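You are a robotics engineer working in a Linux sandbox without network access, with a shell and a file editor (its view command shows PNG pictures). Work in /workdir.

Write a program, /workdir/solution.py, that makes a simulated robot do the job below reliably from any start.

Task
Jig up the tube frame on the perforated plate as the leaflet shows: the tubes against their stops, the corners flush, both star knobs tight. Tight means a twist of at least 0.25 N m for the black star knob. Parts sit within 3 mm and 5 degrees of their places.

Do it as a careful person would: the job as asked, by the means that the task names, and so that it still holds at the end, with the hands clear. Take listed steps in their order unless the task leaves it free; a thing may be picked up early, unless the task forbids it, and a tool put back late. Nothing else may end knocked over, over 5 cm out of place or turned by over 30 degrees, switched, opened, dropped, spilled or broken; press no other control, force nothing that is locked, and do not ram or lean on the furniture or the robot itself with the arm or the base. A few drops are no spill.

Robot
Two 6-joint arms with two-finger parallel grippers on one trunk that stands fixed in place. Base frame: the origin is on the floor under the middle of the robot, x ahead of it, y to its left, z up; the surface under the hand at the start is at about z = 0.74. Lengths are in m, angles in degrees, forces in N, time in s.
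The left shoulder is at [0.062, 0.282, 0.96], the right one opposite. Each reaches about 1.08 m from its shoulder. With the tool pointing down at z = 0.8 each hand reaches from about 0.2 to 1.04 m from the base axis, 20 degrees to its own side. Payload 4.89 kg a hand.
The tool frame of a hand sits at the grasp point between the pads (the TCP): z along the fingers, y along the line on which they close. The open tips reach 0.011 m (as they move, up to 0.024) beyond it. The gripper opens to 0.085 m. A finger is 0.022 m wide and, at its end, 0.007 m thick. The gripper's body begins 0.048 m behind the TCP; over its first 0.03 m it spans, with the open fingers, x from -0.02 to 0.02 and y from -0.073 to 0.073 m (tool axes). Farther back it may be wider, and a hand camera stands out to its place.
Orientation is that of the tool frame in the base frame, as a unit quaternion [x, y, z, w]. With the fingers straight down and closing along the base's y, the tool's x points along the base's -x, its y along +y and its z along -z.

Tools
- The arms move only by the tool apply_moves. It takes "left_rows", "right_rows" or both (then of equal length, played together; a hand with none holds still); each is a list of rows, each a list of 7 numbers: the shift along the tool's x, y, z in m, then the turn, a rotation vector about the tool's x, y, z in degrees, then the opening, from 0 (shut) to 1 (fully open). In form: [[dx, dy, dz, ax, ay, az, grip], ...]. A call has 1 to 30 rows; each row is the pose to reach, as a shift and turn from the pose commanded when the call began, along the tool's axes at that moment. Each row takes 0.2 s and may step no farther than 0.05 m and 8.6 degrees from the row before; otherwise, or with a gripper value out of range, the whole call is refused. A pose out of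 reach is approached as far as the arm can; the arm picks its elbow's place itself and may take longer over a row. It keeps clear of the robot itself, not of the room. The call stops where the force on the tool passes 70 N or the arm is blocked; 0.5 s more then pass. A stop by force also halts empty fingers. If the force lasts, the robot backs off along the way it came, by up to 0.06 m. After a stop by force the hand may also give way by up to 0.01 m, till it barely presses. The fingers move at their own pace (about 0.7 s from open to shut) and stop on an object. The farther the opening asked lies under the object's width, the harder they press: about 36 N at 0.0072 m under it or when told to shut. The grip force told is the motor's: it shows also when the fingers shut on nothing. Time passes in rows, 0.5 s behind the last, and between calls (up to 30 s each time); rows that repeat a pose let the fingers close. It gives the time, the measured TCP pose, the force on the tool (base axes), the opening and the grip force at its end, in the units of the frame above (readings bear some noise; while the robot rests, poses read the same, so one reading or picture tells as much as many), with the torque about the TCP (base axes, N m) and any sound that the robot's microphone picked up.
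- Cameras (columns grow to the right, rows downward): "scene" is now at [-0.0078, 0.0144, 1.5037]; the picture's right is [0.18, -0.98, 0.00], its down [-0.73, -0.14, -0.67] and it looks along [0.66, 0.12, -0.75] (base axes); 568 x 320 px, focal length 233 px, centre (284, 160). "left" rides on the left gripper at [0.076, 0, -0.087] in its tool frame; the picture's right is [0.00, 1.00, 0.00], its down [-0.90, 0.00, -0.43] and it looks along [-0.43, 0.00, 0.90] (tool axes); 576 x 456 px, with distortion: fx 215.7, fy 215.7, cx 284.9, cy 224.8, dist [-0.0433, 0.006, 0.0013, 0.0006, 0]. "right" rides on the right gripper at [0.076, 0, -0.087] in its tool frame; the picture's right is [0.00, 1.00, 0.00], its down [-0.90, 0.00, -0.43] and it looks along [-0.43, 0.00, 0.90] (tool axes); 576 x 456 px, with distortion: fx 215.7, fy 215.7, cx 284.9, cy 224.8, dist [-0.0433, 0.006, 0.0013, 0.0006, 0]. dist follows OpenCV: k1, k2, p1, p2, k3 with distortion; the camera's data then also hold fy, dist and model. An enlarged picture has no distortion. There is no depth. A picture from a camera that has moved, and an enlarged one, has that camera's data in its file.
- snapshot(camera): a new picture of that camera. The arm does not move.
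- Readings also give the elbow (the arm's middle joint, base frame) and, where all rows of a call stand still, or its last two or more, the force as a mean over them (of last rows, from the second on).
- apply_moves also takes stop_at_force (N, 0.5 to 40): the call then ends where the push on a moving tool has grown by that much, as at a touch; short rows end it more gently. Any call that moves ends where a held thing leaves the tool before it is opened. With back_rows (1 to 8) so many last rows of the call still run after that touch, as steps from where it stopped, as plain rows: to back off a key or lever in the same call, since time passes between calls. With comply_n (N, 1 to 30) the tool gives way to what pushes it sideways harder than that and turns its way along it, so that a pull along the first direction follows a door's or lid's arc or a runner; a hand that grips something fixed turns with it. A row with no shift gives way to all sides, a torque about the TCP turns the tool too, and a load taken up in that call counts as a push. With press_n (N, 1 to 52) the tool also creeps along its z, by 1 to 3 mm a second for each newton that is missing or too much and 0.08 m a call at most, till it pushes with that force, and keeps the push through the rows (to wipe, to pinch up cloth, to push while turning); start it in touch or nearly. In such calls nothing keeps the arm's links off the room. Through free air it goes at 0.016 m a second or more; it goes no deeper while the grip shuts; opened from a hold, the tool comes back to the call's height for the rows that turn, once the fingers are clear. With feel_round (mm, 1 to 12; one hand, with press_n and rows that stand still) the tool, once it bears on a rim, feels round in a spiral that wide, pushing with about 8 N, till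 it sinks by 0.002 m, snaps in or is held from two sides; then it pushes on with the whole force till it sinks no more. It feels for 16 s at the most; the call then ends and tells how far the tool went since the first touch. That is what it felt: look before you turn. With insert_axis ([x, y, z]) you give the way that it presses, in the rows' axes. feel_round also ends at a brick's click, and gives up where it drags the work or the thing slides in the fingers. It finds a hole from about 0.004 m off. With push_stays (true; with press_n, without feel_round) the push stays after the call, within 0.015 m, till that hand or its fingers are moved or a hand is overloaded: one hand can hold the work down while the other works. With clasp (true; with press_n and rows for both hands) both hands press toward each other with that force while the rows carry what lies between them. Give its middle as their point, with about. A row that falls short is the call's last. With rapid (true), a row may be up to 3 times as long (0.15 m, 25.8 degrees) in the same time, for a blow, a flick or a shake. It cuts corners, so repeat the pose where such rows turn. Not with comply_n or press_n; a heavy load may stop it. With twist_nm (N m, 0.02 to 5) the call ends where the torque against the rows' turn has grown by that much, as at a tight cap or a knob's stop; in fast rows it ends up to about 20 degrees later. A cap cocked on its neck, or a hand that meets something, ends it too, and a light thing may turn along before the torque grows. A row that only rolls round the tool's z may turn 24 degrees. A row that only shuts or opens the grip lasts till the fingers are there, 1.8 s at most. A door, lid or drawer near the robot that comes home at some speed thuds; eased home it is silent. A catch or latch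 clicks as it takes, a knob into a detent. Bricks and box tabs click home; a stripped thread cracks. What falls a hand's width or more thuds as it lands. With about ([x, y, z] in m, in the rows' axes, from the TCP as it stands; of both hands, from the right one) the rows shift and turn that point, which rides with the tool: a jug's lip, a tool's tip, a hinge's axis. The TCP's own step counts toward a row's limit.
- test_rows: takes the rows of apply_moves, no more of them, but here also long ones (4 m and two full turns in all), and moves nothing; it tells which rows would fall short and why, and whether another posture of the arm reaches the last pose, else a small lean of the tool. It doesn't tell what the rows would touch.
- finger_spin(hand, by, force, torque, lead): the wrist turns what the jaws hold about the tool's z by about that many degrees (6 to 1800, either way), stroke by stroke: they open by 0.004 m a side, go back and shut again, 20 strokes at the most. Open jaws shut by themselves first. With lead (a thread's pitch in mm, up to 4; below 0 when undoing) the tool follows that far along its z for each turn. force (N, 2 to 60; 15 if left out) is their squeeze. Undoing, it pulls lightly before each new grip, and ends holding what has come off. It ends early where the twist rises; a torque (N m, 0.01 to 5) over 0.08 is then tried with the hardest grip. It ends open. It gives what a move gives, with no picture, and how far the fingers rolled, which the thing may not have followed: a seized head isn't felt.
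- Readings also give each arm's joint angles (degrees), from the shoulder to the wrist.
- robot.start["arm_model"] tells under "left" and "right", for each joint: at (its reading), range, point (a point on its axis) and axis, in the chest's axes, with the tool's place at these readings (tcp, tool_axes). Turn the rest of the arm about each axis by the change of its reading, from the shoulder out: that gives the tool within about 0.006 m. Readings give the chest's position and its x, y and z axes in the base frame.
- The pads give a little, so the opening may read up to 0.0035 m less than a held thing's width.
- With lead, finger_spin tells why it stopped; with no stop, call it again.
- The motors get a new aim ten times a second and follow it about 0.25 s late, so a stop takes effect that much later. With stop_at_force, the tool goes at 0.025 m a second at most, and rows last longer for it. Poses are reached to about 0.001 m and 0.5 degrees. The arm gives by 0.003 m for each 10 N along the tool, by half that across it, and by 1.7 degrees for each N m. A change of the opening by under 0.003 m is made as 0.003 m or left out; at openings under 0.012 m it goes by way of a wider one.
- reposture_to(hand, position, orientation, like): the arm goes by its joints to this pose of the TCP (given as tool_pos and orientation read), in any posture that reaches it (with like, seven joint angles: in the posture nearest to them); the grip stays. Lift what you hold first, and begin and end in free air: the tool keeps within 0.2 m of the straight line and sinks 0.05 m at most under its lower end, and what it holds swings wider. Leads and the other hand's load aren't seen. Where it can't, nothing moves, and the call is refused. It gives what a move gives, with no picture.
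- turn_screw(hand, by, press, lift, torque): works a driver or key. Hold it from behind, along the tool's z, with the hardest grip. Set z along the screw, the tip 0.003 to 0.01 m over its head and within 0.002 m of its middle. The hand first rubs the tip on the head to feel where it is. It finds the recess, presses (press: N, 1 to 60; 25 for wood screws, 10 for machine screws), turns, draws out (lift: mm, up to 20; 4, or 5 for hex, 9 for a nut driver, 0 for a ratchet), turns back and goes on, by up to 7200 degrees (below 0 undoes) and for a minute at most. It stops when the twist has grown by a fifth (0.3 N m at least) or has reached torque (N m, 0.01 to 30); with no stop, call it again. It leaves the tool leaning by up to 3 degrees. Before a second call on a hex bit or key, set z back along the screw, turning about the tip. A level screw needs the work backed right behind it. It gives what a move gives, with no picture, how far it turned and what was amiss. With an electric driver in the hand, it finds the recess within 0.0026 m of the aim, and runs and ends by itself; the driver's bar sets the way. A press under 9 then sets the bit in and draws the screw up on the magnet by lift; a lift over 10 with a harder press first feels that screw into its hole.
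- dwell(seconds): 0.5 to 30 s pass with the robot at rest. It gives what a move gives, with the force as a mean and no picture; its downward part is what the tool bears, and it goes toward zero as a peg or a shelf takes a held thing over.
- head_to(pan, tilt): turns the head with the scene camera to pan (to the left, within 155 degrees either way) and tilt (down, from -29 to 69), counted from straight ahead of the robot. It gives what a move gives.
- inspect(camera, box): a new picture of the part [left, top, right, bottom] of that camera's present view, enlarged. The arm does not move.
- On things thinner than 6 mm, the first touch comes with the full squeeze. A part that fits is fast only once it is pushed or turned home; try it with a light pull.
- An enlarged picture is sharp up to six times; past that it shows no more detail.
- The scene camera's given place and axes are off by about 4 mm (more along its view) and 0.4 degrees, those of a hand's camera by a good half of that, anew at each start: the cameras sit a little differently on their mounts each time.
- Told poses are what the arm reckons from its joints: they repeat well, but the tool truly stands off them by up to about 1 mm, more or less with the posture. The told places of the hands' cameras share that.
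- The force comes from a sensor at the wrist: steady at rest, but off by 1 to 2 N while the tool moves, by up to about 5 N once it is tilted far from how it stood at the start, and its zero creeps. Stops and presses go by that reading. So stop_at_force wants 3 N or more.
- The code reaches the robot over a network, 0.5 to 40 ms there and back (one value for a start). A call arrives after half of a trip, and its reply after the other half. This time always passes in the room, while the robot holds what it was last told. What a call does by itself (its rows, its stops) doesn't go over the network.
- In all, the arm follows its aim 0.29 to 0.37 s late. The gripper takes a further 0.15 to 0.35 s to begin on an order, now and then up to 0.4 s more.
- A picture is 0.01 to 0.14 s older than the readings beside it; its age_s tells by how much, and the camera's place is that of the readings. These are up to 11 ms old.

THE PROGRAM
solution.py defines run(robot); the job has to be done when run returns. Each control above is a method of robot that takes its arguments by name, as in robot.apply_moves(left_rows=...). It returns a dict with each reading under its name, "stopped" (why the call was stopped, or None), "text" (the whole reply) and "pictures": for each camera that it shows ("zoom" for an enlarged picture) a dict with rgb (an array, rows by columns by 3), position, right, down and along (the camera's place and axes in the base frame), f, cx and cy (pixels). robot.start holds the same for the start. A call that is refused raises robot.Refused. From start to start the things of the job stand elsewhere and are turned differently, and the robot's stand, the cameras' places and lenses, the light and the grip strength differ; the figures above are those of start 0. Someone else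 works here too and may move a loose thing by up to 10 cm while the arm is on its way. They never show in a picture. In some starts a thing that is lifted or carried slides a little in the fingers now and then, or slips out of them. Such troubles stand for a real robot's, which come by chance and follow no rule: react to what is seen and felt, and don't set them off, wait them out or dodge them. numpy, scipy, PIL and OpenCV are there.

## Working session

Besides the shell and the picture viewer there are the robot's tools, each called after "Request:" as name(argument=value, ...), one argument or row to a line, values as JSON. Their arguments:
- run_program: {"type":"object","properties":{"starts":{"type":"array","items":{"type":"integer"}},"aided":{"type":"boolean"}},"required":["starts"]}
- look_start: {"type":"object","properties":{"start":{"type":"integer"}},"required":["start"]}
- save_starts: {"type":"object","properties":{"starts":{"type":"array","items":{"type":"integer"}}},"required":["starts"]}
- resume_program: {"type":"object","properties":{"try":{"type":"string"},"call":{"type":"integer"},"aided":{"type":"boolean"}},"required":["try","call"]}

Start 0 reads:
t: 0.0
left_tool_pos: [0.6077, 0.294, 1.0624]
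left_orientation: [0.0, 1.0, 0.0, 0.0]
left_force: [0.0, 0.0, 0.0]
left_wrist_torque: [0.0, 0.0, 0.0]
left_gripper_width: 0.0853
left_finger_force: 0.0
left_joint angles: [-0.9, 8.3, 0.0, 92.9, 101.2, 90.0, -0.9]
left_elbow: [0.1211, 0.4139, 1.381]
right_tool_pos: [0.5809, -0.2323, 1.0656]
right_orientation: [0.0, 1.0, 0.0, 0.0]
right_force: [0.0, 0.0, 0.0]
right_wrist_torque: [0.0, 0.0, 0.0]
right_gripper_width: 0.0853
right_finger_force: 0.0
right_joint angles: [5.8, 7.1, 0.0, 93.8, 100.9, 90.0, 5.8]
right_elbow: [0.1109, -0.4081, 1.3819]
chest position: [-0.0, -0.0001, 0.9599]
chest axes: [[1.0, -0.0002, 0.0], [0.0002, 1.0, 0.0], [0.0, 0.0, 1.0]]
head pan, tilt: [10.5, 48.2]
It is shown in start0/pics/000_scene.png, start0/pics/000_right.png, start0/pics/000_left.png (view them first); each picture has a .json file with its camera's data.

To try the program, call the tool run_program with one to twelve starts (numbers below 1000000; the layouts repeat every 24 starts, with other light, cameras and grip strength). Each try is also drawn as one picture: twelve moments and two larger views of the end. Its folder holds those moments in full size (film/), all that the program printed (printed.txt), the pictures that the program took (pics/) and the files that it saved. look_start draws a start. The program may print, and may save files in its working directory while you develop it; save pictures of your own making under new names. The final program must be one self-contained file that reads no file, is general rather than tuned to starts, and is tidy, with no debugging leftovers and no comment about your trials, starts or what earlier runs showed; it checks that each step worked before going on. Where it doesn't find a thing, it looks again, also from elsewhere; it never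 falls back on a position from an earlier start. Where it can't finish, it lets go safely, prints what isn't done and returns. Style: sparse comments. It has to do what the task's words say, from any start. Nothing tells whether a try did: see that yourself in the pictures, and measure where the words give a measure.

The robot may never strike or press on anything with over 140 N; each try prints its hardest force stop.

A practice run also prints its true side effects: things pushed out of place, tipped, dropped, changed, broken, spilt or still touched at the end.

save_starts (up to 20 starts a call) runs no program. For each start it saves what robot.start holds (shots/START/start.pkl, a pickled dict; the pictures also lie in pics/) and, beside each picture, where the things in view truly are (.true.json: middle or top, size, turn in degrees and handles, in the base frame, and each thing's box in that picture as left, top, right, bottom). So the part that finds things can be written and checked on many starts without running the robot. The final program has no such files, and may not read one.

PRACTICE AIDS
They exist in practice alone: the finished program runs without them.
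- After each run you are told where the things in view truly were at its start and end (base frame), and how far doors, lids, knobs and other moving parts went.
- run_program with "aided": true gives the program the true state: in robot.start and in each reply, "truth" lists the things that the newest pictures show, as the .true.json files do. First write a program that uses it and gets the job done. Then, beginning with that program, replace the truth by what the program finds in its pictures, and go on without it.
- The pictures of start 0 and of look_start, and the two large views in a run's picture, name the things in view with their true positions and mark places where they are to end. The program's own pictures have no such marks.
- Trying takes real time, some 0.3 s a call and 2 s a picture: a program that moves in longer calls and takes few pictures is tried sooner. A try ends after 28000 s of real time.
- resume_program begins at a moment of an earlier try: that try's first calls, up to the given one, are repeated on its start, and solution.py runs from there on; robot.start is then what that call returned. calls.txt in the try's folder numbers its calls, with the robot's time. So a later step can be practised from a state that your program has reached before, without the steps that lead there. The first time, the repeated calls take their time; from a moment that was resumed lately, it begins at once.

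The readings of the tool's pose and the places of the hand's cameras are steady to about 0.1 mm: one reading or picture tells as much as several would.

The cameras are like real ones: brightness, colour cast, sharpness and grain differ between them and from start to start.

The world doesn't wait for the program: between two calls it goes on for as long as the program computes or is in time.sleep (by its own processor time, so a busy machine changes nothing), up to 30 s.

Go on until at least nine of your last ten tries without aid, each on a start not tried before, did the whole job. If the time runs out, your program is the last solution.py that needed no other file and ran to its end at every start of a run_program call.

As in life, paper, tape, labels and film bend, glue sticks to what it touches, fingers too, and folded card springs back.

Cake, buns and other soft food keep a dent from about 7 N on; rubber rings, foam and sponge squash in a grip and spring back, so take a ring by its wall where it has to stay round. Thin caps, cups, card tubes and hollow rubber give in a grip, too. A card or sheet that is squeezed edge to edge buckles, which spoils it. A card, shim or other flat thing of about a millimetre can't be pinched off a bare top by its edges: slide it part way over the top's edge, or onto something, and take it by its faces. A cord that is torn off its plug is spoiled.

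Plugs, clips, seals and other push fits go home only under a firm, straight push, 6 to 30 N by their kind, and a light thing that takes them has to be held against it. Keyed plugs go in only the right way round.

```bash
cd /workdir; ls -laR . | head -50; cat start0/pics/*.json; nproc; free -g; python3 -V
```

```text
.:
total 16
drwxr-xr-x  4 agent agent 4096 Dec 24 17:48 .
drwxr-xr-x 22 root  root  4096 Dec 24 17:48 ..
drwxr-xr-x  2 agent agent 4096 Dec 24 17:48 pics
drwxr-xr-x  3 agent agent 4096 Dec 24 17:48 start0

./pics:
total 8
drwxr-xr-x 2 agent agent 4096 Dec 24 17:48 .
drwxr-xr-x 4 agent agent 4096 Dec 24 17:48 ..

./start0:
total 12
drwxr-xr-x 3 agent agent 4096 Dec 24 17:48 .
drwxr-xr-x 4 agent agent 4096 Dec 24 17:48 ..
drwxr-xr-x 2 agent agent 4096 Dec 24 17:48 pics

./start0/pics:
total 964
drwxr-xr-x 2 agent agent   4096 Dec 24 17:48 .
drwxr-xr-x 3 agent agent   4096 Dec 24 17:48 ..
-rw-r--r-- 1 agent agent    274 Jan  1  1970 000_left.json
-rw-r--r-- 1 agent agent 367270 Jan  1  1970 000_left.png
-rw-r--r-- 1 agent agent    275 Jan  1  1970 000_right.json
-rw-r--r-- 1 agent agent 322089 Jan  1  1970 000_right.png
-rw-r--r-- 1 agent agent    199 Jan  1  1970 000_scene.json
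-rw-r--r-- 1 agent agent 272885 Jan  1  1970 000_scene.png
{"position": [0.5318, 0.2943, 1.1489], "right": [0.0009, 1.0, -0.0002], "down": [0.9025, -0.0007, 0.4308], "along": [0.4308, -0.0006, -0.9025], "f": 215.7, "cx": 284.9, "cy": 224.8, "fy": 215.7, "dist": [-0.0433, 0.006, 0.0013, 0.0006, 0], "model": "radial", "age_s": 0.026}{"position": [0.5054, -0.2323, 1.1532], "right": [0.0017, 1.0, -0.0002], "down": [0.9024, -0.0015, 0.4308], "along": [0.4308, -0.0009, -0.9024], "f": 215.7, "cx": 284.9, "cy": 224.8, "fy": 215.7, "dist": [-0.0433, 0.006, 0.0013, 0.0006, 0], "model": "radial", "age_s": 0.025}{"position": [-0.0078, 0.0144, 1.5037], "right": [0.1814, -0.9834, 0.0], "down": [-0.7328, -0.1352, -0.6668], "along": [0.6558, 0.1209, -0.7452], "f": 233.2, "cx": 284.0, "cy": 160.0, "age_s": 0.033}2
               total        used        free      shared  buff/cache   available
Mem:               3           0           3           0           0           3
Swap:              0           0           0
Python 3.13.15
```

View /workdir/start0/pics/000_scene.png

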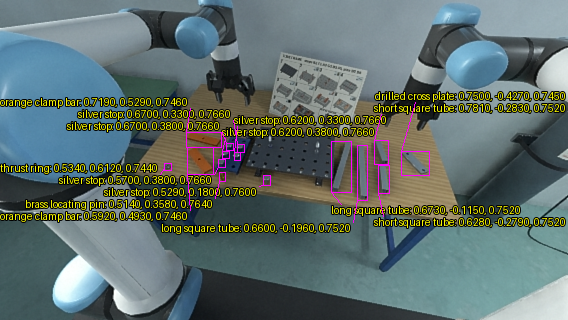

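View /workdir/start0/pics/000_right.png

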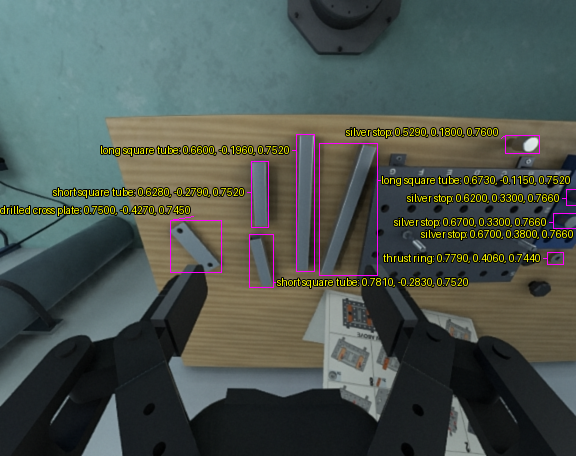

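View /workdir/start0/pics/000_left.png

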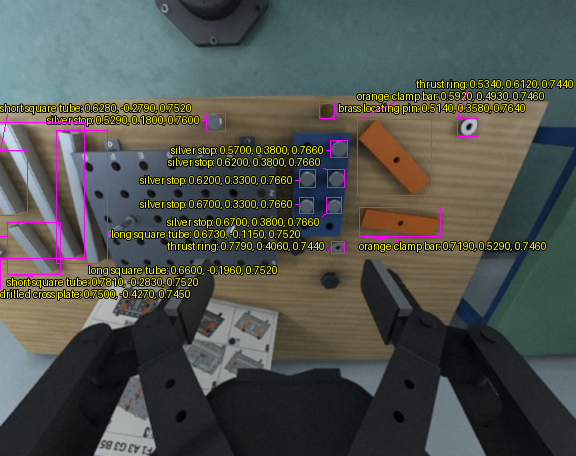

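Request:
save_starts(
  starts=[0,1,2,3,4,5,6,7,8,9,10,11],
)

```text
shots/0: start.pkl, pics/000_scene.true.json, pics/000_right.true.json, pics/000_left.true.json
shots/1: start.pkl, pics/000_scene.true.json, pics/000_right.true.json, pics/000_left.true.json
shots/2: start.pkl, pics/000_scene.true.json, pics/000_right.true.json, pics/000_left.true.json
shots/3: start.pkl, pics/000_scene.true.json, pics/000_right.true.json, pics/000_left.true.json
shots/4: start.pkl, pics/000_scene.true.json, pics/000_right.true.json, pics/000_left.true.json
shots/5: start.pkl, pics/000_scene.true.json, pics/000_right.true.json, pics/000_left.true.json
shots/6: start.pkl, pics/000_scene.true.json, pics/000_right.true.json, pics/000_left.true.json
shots/7: start.pkl, pics/000_scene.true.json, pics/000_right.true.json, pics/000_left.true.json
shots/8: start.pkl, pics/000_scene.true.json, pics/000_right.true.json, pics/000_left.true.json
shots/9: start.pkl, pics/000_scene.true.json, pics/000_right.true.json, pics/000_left.true.json
shots/10: start.pkl, pics/000_scene.true.json, pics/000_right.true.json, pics/000_left.true.json
shots/11: start.pkl, pics/000_scene.true.json, pics/000_right.true.json, pics/000_left.true.json
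```

Request:
look_start(
  start=1,
)

```text
t: 0.0
left_tool_pos: [0.6095, 0.0901, 1.0643]
left_orientation: [0.0, 1.0, -0.001, 0.001]
left_force: [0.0, 0.0, 0.0]
left_wrist_torque: [0.0, 0.0, 0.0]
left_gripper_width: 0.0853
left_finger_force: 0.1
left_joint angles: [18.9, 19.0, 0.0, 79.2, 98.3, 90.0, 18.9]
left_elbow: [0.1892, 0.3688, 1.362]
right_tool_pos: [0.4995, -0.3257, 1.0957]
right_orientation: [0.003, 1.0, 0.0, 0.0]
right_force: [0.0, 0.0, 0.0]
right_wrist_torque: [0.0, 0.0, 0.0]
right_gripper_width: 0.0853
right_finger_force: 0.1
right_joint angles: [-5.2, -8.2, 0.0, 104.5, 96.3, 90.0, -5.0]
right_elbow: [0.0011, -0.4078, 1.3812]
chest position: [0.0002, 0.0001, 0.9599]
chest axes: [[1.0, 0.0, 0.0], [0.0, 1.0, 0.0], [0.0, 0.0, 1.0]]
head pan, tilt: [-5.9, 44.8]
pictures: runs/002_start1/pics/000_scene.png, runs/002_start1/pics/000_right.png, runs/002_start1/pics/000_left.png
```

```bash
cd /workdir; ls shots/0 shots/0/pics; cat shots/0/pics/000_scene.true.json; echo; cat shots/0/pics/000_left.true.json; python3 -c "
import pickle
d=pickle.load(open('shots/0/start.pkl','rb'))
for k,v in d.items():
    if k=='pictures': print(k,{a:list(b) for a,b in v.items()})
    else: print(k,v)
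"
```

```text
shots/0:
pics
start.pkl

shots/0/pics:
000_left.json
000_left.png
000_left.true.json
000_right.json
000_right.png
000_right.true.json
000_scene.json
000_scene.png
000_scene.true.json
{"time_s": 0.0, "things": [{"name": "silver stop", "centre": [0.57, 0.38, 0.766], "size": [0.025, 0.025, 0.04], "yaw": -90.0, "tilt": 0, "foot_top_z": [0.746, 0.786], "box": [218, 159, 225, 167]}, {"name": "silver stop", "centre": [0.529, 0.18, 0.76], "size": [0.025, 0.025, 0.04], "yaw": -149.0, "tilt": 0, "foot_top_z": [0.74, 0.78], "box": [263, 175, 270, 185]}, {"name": "silver stop", "centre": [0.62, 0.38, 0.766], "size": [0.025, 0.025, 0.04], "yaw": -90.0, "tilt": 0, "foot_top_z": [0.746, 0.786], "box": [222, 151, 229, 158]}, {"name": "silver stop", "centre": [0.62, 0.33, 0.766], "size": [0.025, 0.025, 0.04], "yaw": -90.0, "tilt": 0, "foot_top_z": [0.746, 0.786], "box": [234, 152, 240, 160]}, {"name": "silver stop", "centre": [0.67, 0.38, 0.766], "size": [0.025, 0.025, 0.04], "yaw": -90.0, "tilt": 0, "foot_top_z": [0.746, 0.786], "box": [226, 143, 233, 150]}, {"name": "silver stop", "centre": [0.67, 0.33, 0.766], "size": [0.025, 0.025, 0.04], "yaw": -90.0, "tilt": 0, "foot_top_z": [0.746, 0.786], "box": [237, 144, 244, 152]}, {"name": "brass locating pin", "centre": [0.514, 0.358, 0.764], "size": [0.022, 0.022, 0.048], "yaw": 111.0, "tilt": 0, "foot_top_z": [0.74, 0.788], "box": [219, 172, 225, 181]}, {"name": "long square tube", "centre": [0.673, -0.115, 0.752], "size": [0.274, 0.025, 0.025], "yaw": -11.0, "tilt": 0, "foot_top_z": [0.74, 0.765], "box": [331, 141, 351, 192]}, {"name": "short square tube", "centre": [0.628, -0.279, 0.752], "size": [0.123, 0.025, 0.025], "yaw": -1.0, "tilt": 0, "foot_top_z": [0.74, 0.765], "box": [378, 165, 389, 193]}, {"name": "orange clamp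 bar", "centre": [0.592, 0.493, 0.746], "size": [0.04, 0.16, 0.012], "yaw": 140.0, "tilt": 0, "foot_top_z": [0.74, 0.752], "box": [187, 147, 213, 174]}, {"name": "thrust ring", "centre": [0.534, 0.612, 0.744], "size": [0.027, 0.027, 0.009], "yaw": -15.0, "tilt": 0, "foot_top_z": [0.74, 0.749], "box": [164, 163, 171, 170]}, {"name": "long square tube", "centre": [0.66, -0.196, 0.752], "size": [0.274, 0.025, 0.025], "yaw": 0.0, "tilt": 0, "foot_top_z": [0.74, 0.765], "box": [357, 145, 367, 200]}, {"name": "short square tube", "centre": [0.781, -0.283, 0.752], "size": [0.123, 0.025, 0.025], "yaw": 10.0, "tilt": 0, "foot_top_z": [0.74, 0.765], "box": [374, 140, 388, 164]}, {"name": "orange clamp bar", "centre": [0.719, 0.529, 0.746], "size": [0.04, 0.16, 0.012], "yaw": -8.0, "tilt": 0, "foot_top_z": [0.74, 0.752], "box": [186, 132, 221, 147]}, {"name": "thrust ring", "centre": [0.779, 0.406, 0.744], "size": [0.027, 0.027, 0.009], "yaw": 159.0, "tilt": 0, "foot_top_z": [0.74, 0.749]}, {"name": "drilled cross plate", "centre": [0.75, -0.427, 0.745], "size": [0.04, 0.123, 0.01], "yaw": 121.0, "tilt": 0, "foot_top_z": [0.74, 0.75], "box": [401, 151, 429, 175]}]}
{"time_s": 0.0, "things": [{"name": "silver stop", "centre": [0.57, 0.38, 0.766], "size": [0.025, 0.025, 0.04], "yaw": -90.0, "tilt": 0, "foot_top_z": [0.746, 0.786], "box": [330, 140, 347, 157]}, {"name": "silver stop", "centre": [0.529, 0.18, 0.76], "size": [0.025, 0.025, 0.04], "yaw": -149.0, "tilt": 0, "foot_top_z": [0.74, 0.78], "box": [206, 113, 225, 131]}, {"name": "silver stop", "centre": [0.62, 0.38, 0.766], "size": [0.025, 0.025, 0.04], "yaw": -90.0, "tilt": 0, "foot_top_z": [0.746, 0.786], "box": [327, 169, 344, 187]}, {"name": "silver stop", "centre": [0.62, 0.33, 0.766], "size": [0.025, 0.025, 0.04], "yaw":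 -90.0, "tilt": 0, "foot_top_z": [0.746, 0.786], "box": [299, 169, 315, 187]}, {"name": "silver stop", "centre": [0.67, 0.38, 0.766], "size": [0.025, 0.025, 0.04], "yaw": -90.0, "tilt": 0, "foot_top_z": [0.746, 0.786], "box": [326, 197, 341, 213]}, {"name": "silver stop", "centre": [0.67, 0.33, 0.766], "size": [0.025, 0.025, 0.04], "yaw": -90.0, "tilt": 0, "foot_top_z": [0.746, 0.786], "box": [299, 197, 313, 213]}, {"name": "brass locating pin", "centre": [0.514, 0.358, 0.764], "size": [0.022, 0.022, 0.048], "yaw": 111.0, "tilt": 0, "foot_top_z": [0.74, 0.788], "box": [319, 103, 334, 118]}, {"name": "long square tube", "centre": [0.673, -0.115, 0.752], "size": [0.274, 0.025, 0.025], "yaw": -11.0, "tilt": 0, "foot_top_z": [0.74, 0.765], "box": [56, 130, 107, 263]}, {"name": "short square tube", "centre": [0.628, -0.279, 0.752], "size": [0.123, 0.025, 0.025], "yaw": -1.0, "tilt": 0, "foot_top_z": [0.74, 0.765], "box": [-12, 150, 27, 215]}, {"name": "orange clamp bar", "centre": [0.592, 0.493, 0.746], "size": [0.04, 0.16, 0.012], "yaw": 140.0, "tilt": 0, "foot_top_z": [0.74, 0.752], "box": [357, 119, 431, 195]}, {"name": "thrust ring", "centre": [0.534, 0.612, 0.744], "size": [0.027, 0.027, 0.009], "yaw": -15.0, "tilt": 0, "foot_top_z": [0.74, 0.749], "box": [457, 118, 477, 136]}, {"name": "long square tube", "centre": [0.66, -0.196, 0.752], "size": [0.274, 0.025, 0.025], "yaw": 0.0, "tilt": 0, "foot_top_z": [0.74, 0.765], "box": [-5, 122, 84, 258]}, {"name": "short square tube", "centre": [0.781, -0.283, 0.752], "size": [0.123, 0.025, 0.025], "yaw": 10.0, "tilt": 0, "foot_top_z": [0.74, 0.765], "box": [7, 222, 60, 274]}, {"name": "orange clamp bar", "centre": [0.719, 0.529, 0.746], "size": [0.04, 0.16, 0.012], "yaw": -8.0, "tilt": 0, "foot_top_z": [0.74, 0.752], "box": [359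, 207, 440, 236]}, {"name": "thrust ring", "centre": [0.779, 0.406, 0.744], "size": [0.027, 0.027, 0.009], "yaw": 159.0, "tilt": 0, "foot_top_z": [0.74, 0.749], "box": [331, 241, 344, 253]}, {"name": "drilled cross plate", "centre": [0.75, -0.427, 0.745], "size": [0.04, 0.123, 0.01], "yaw": 121.0, "tilt": 0, "foot_top_z": [0.74, 0.75], "box": [-12, 236, 7, 259]}]}stopped None
text t: 0.0
left_tool_pos: [0.6077, 0.294, 1.0624]
left_orientation: [0.0, 1.0, 0.0, 0.0]
left_force: [0.0, 0.0, 0.0]
left_wrist_torque: [0.0, 0.0, 0.0]
left_gripper_width: 0.0853
left_finger_force: 0.0
left_joint angles: [-0.9, 8.3, 0.0, 92.9, 101.2, 90.0, -0.9]
left_elbow: [0.1211, 0.4139, 1.381]
right_tool_pos: [0.5809, -0.2323, 1.0656]
right_orientation: [0.0, 1.0, 0.0, 0.0]
right_force: [0.0, 0.0, 0.0]
right_wrist_torque: [0.0, 0.0, 0.0]
right_gripper_width: 0.0853
right_finger_force: 0.0
right_joint angles: [5.8, 7.1, 0.0, 93.8, 100.9, 90.0, 5.8]
right_elbow: [0.1109, -0.4081, 1.3819]
chest position: [-0.0, -0.0001, 0.9599]
chest axes: [[1.0, -0.0002, 0.0], [0.0002, 1.0, 0.0], [0.0, 0.0, 1.0]]
head pan, tilt: [10.5, 48.2]
t 0.0
left_tool_pos [0.6077, 0.294, 1.0624]
left_orientation [0.0, 1.0, 0.0, 0.0]
left_force [0.0, 0.0, 0.0]
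left_wrist_torque [0.0, 0.0, 0.0]
left_gripper_width 0.0853
left_finger_force 0.0
left_joint angles [-0.9, 8.3, 0.0, 92.9, 101.2, 90.0, -0.9]
left_elbow [0.1211, 0.4139, 1.381]
right_tool_pos [0.5809, -0.2323, 1.0656]
right_orientation [0.0, 1.0, 0.0, 0.0]
right_force [0.0, 0.0, 0.0]
right_wrist_torque [0.0, 0.0, 0.0]
right_gripper_width 0.0853
right_finger_force 0.0
right_joint angles [5.8, 7.1, 0.0, 93.8, 100.9, 90.0, 5.8]
right_elbow [0.1109, -0.4081, 1.3819]
chest position [-0.0, -0.0001, 0.9599]
chest axes [[1.0, -0.0002, 0.0], [0.0002, 1.0, 0.0], [0.0, 0.0, 1.0]]
head pan, tilt [10.5, 48.2]
pictures {'scene': ['position', 'right', 'down', 'along', 'f', 'cx', 'cy', 'age_s', 'rgb'], 'right': ['position', 'right', 'down', 'along', 'f', 'cx', 'cy', 'fy', 'dist', 'model', 'age_s', 'rgb'], 'left': ['position', 'right', 'down', 'along', 'f', 'cx', 'cy', 'fy', 'dist', 'model', 'age_s', 'rgb']}
arm_model {'left': {'at': [-0.87, 8.28, 0.0, 92.93, 101.19, 90.0, -0.85], 'range': [[-170.0, 170.0], [-95.0, 112.0], [0.0, 0.0], [2.0, 164.0], [-66.0, 273.0], [-170.0, 170.0], [-175.0, 175.0]], 'point': [[0.06, 0.42, 0.0], [0.0621, 0.282, 0.0], [0.0621, 0.282, 0.0], [0.1213, 0.4139, 0.4206], [0.5058, 0.4197, 0.3444], [0.5077, 0.2927, 0.3444], [0.6077, 0.2942, 0.2443]], 'axis': [[0.0, 0.0, -1.0], [-0.0151, 0.9999, 0.0], [0.0, 0.0, 0.0], [-0.0151, 0.9999, 0.0], [0.0151, -0.9999, 0.0], [0.9999, 0.0151, -0.0004], [0.0004, 0.0001, 1.0]], 'slides': [False, False, False, False, False, False, False], 'tcp': [0.6076, 0.2942, 0.1023], 'tool_axes': [[-1.0, -0.0003, 0.0004], [-0.0003, 1.0, -0.0001], [-0.0004, -0.0001, -1.0]]}, 'right': {'at': [5.8, 7.08, 0.0, 93.79, 100.85, 90.01, 5.83], 'range': [[-170.0, 170.0], [-95.0, 112.0], [0.0, 0.0], [2.0, 164.0], [-66.0, 273.0], [-170.0, 170.0], [-175.0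, 175.0]], 'point': [[0.06, -0.42, 0.0], [0.0461, -0.2827, 0.0], [0.0461, -0.2827, 0.0], [0.1114, -0.4077, 0.4218], [0.4944, -0.3688, 0.3478], [0.4816, -0.2425, 0.3478], [0.581, -0.2324, 0.2478]], 'axis': [[0.0, 0.0, 1.0], [-0.1011, 0.9949, 0.0], [0.0, 0.0, 0.0], [-0.1011, 0.9949, 0.0], [0.1011, -0.9949, 0.0], [-0.9949, -0.1011, 0.0004], [-0.0003, -0.0002, -1.0]], 'slides': [False, False, False, False, False, False, False], 'tcp': [0.581, -0.2324, 0.1057], 'tool_axes': [[-1.0, 0.0006, 0.0003], [0.0006, 1.0, -0.0002], [-0.0003, -0.0002, -1.0]]}}
```

View /workdir/runs/002_start1/pics/000_scene.png

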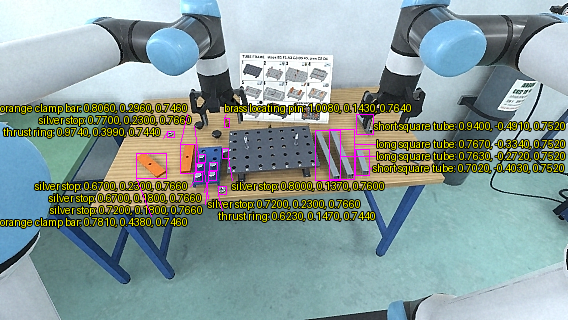

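```bash
cd /workdir; cat > solution.py <<'EOF'
import numpy as np
def run(robot):
    r=robot.inspect(camera="scene", box=[260,45,370,125])
    print(r["text"])
    print({k:v for k,v in r["pictures"]["zoom"].items() if k!="rgb"}, r["pictures"]["zoom"]["rgb"].shape)
    r=robot.inspect(camera="scene", box=[220,120,340,200])
    r=robot.inspect(camera="scene", box=[150,110,270,200])
    r=robot.inspect(camera="left", box=[60,100,300,290])
    print({k:v for k,v in r["pictures"]["zoom"].items() if k!="rgb"}, r["pictures"]["zoom"]["rgb"].shape)
    r=robot.inspect(camera="left", box=[260,100,500,290])
    r=robot.inspect(camera="right", box=[150,110,390,300])
    r=robot.snapshot(camera="left")
    print(r["text"])
EOF
```

```text
(no output)
```

Request:
run_program(
  starts=[0],
  aided=true,
)

```text
start 0: the program ran to its end; ended at 0 s after 7 calls; force stops 0; side effects: none; picture: runs/003_start0/film.png
truly, at the start (base frame, m): silver stop middle [0.57, 0.38, 0.766], turned -90.0 degrees; silver stop middle [0.529, 0.18, 0.76], turned -149.0 degrees; silver stop middle [0.62, 0.38, 0.766], turned -90.0 degrees; silver stop middle [0.62, 0.33, 0.766], turned -90.0 degrees; silver stop middle [0.67, 0.38, 0.766], turned -90.0 degrees; silver stop middle [0.67, 0.33, 0.766], turned -90.0 degrees; brass locating pin middle [0.514, 0.358, 0.764], turned 111.0 degrees; long square tube middle [0.673, -0.115, 0.752], turned -11.0 degrees; short square tube middle [0.628, -0.279, 0.752], turned -1.0 degrees; orange clamp bar middle [0.592, 0.493, 0.746], turned 140.0 degrees; thrust ring middle [0.534, 0.612, 0.744], turned -15.0 degrees; long square tube middle [0.66, -0.196, 0.752], turned 0.0 degrees; short square tube middle [0.781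, -0.283, 0.752], turned 10.0 degrees; orange clamp bar middle [0.719, 0.529, 0.746], turned -8.0 degrees; thrust ring middle [0.779, 0.406, 0.744], turned 159.0 degrees; drilled cross plate middle [0.75, -0.427, 0.745], turned 121.0 degrees
truly, at the end (base frame, m): silver stop middle [0.57, 0.38, 0.766], turned -90.0 degrees; silver stop middle [0.529, 0.18, 0.76], turned -149.0 degrees; silver stop middle [0.62, 0.38, 0.766], turned -90.0 degrees; silver stop middle [0.62, 0.33, 0.766], turned -90.0 degrees; silver stop middle [0.67, 0.38, 0.766], turned -90.0 degrees; silver stop middle [0.67, 0.33, 0.766], turned -90.0 degrees; brass locating pin middle [0.85, 0.524, 0.764], turned 12.0 degrees; brass locating pin middle [0.514, 0.358, 0.764], turned 111.0 degrees; long square tube middle [0.673, -0.115, 0.752], turned -11.0 degrees; short square tube middle [0.628, -0.279, 0.752], turned -1.0 degrees; orange clamp bar middle [0.592, 0.493, 0.746], turned 140.0 degrees; thrust ring middle [0.534, 0.612, 0.744], turned -15.0 degrees; long square tube middle [0.66, -0.196, 0.752], turned 0.0 degrees; short square tube middle [0.781, -0.283, 0.752], turned 10.0 degrees; orange clamp bar middle [0.719, 0.529, 0.746], turned -8.0 degrees; thrust ring middle [0.779, 0.406, 0.744], turned 159.0 degrees
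4.00 times; it has an f, cx and cy of its own
{'position': array([-0.0078,  0.0144,  1.5037]), 'right': array([ 0.1815, -0.9834,  0.    ]), 'down': array([-0.7328, -0.1352, -0.6668]), 'along': array([ 0.6558,  0.121 , -0.7452]), 'f': 932.7, 'cx': 160.0, 'cy': 460.0, 'age_s': 0.019} (320, 568, 3)
{'position': array([0.5317, 0.2943, 1.1489]), 'right': array([ 7.e-04,  1.e+00, -5.e-04]), 'down': array([ 9.025e-01, -3.000e-04,  4.307e-01]), 'along': array([ 4.307e-01, -8.000e-04, -9.025e-01]), 'f': 488.0, 'cx': 540.6, 'cy': 300.5, 'age_s': 0.019} (454, 576, 3)
taken
```

```bash
cd /workdir; ls -R runs/003_start0; cat runs/003_start0/calls.txt
```

```text
runs/003_start0:
calls.txt
film
film.png
pics
printed.txt
solution.py

runs/003_start0/film:
00_0s.png
01_0s.png
02_0s.png
03_0s.png
04_0s.png
05_0s.png
06_0s.png
07_0s.png
08_0s.png
09_0s.png
10_0s.png
11_0s.png

runs/003_start0/pics:
000_left.json
000_left.png
000_right.json
000_right.png
000_scene.json
000_scene.png
001_zoom.json
001_zoom.png
002_zoom.json
002_zoom.png
003_zoom.json
003_zoom.png
004_zoom.json
004_zoom.png
005_zoom.json
005_zoom.png
006_zoom.json
006_zoom.png
007_left.json
007_left.png
1 0.0 s inspect
2 0.0 s inspect
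3 0.1 s inspect
4 0.1 s inspect
5 0.1 s inspect
6 0.1 s inspect
7 0.1 s snapshot
```

View /workdir/runs/003_start0/film.png

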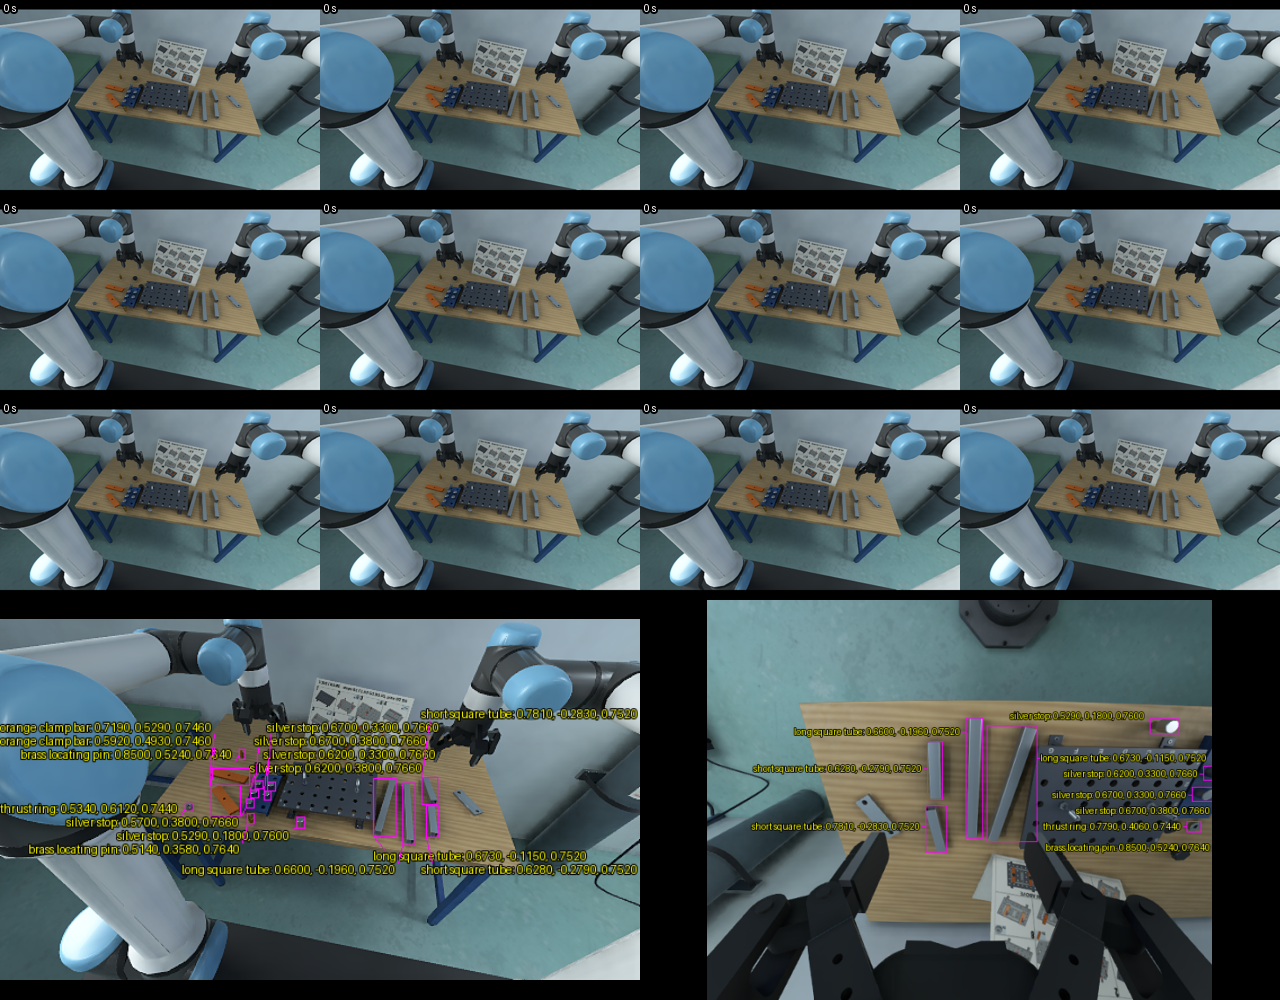

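```bash
cd /workdir; cat > mont.py <<'EOF'
import sys
from PIL import Image
def mont(files,out,cols=2,scale=1.0):
    ims=[Image.open(f).convert('RGB') for f in files]
    ims=[i.resize((int(i.width*scale),int(i.height*scale)),Image.LANCZOS) for i in ims]
    w=max(i.width for i in ims);h=max(i.height for i in ims)
    rows=(len(ims)+cols-1)//cols
    M=Image.new('RGB',(w*cols,h*rows))
    for k,i in enumerate(ims): M.paste(i,((k%cols)*w,(k//cols)*h))
    M.save(out)
if __name__=="__main__":
    mont(sys.argv[4:],sys.argv[1],int(sys.argv[2]),float(sys.argv[3]))
EOF
mkdir -p v; python3 mont.py v/a.png 1 2.5 runs/003_start0/pics/001_zoom.png; python3 mont.py v/b.png 2 1.3 runs/003_start0/pics/00[2-6]_zoom.png
```

```text
(no output)
```

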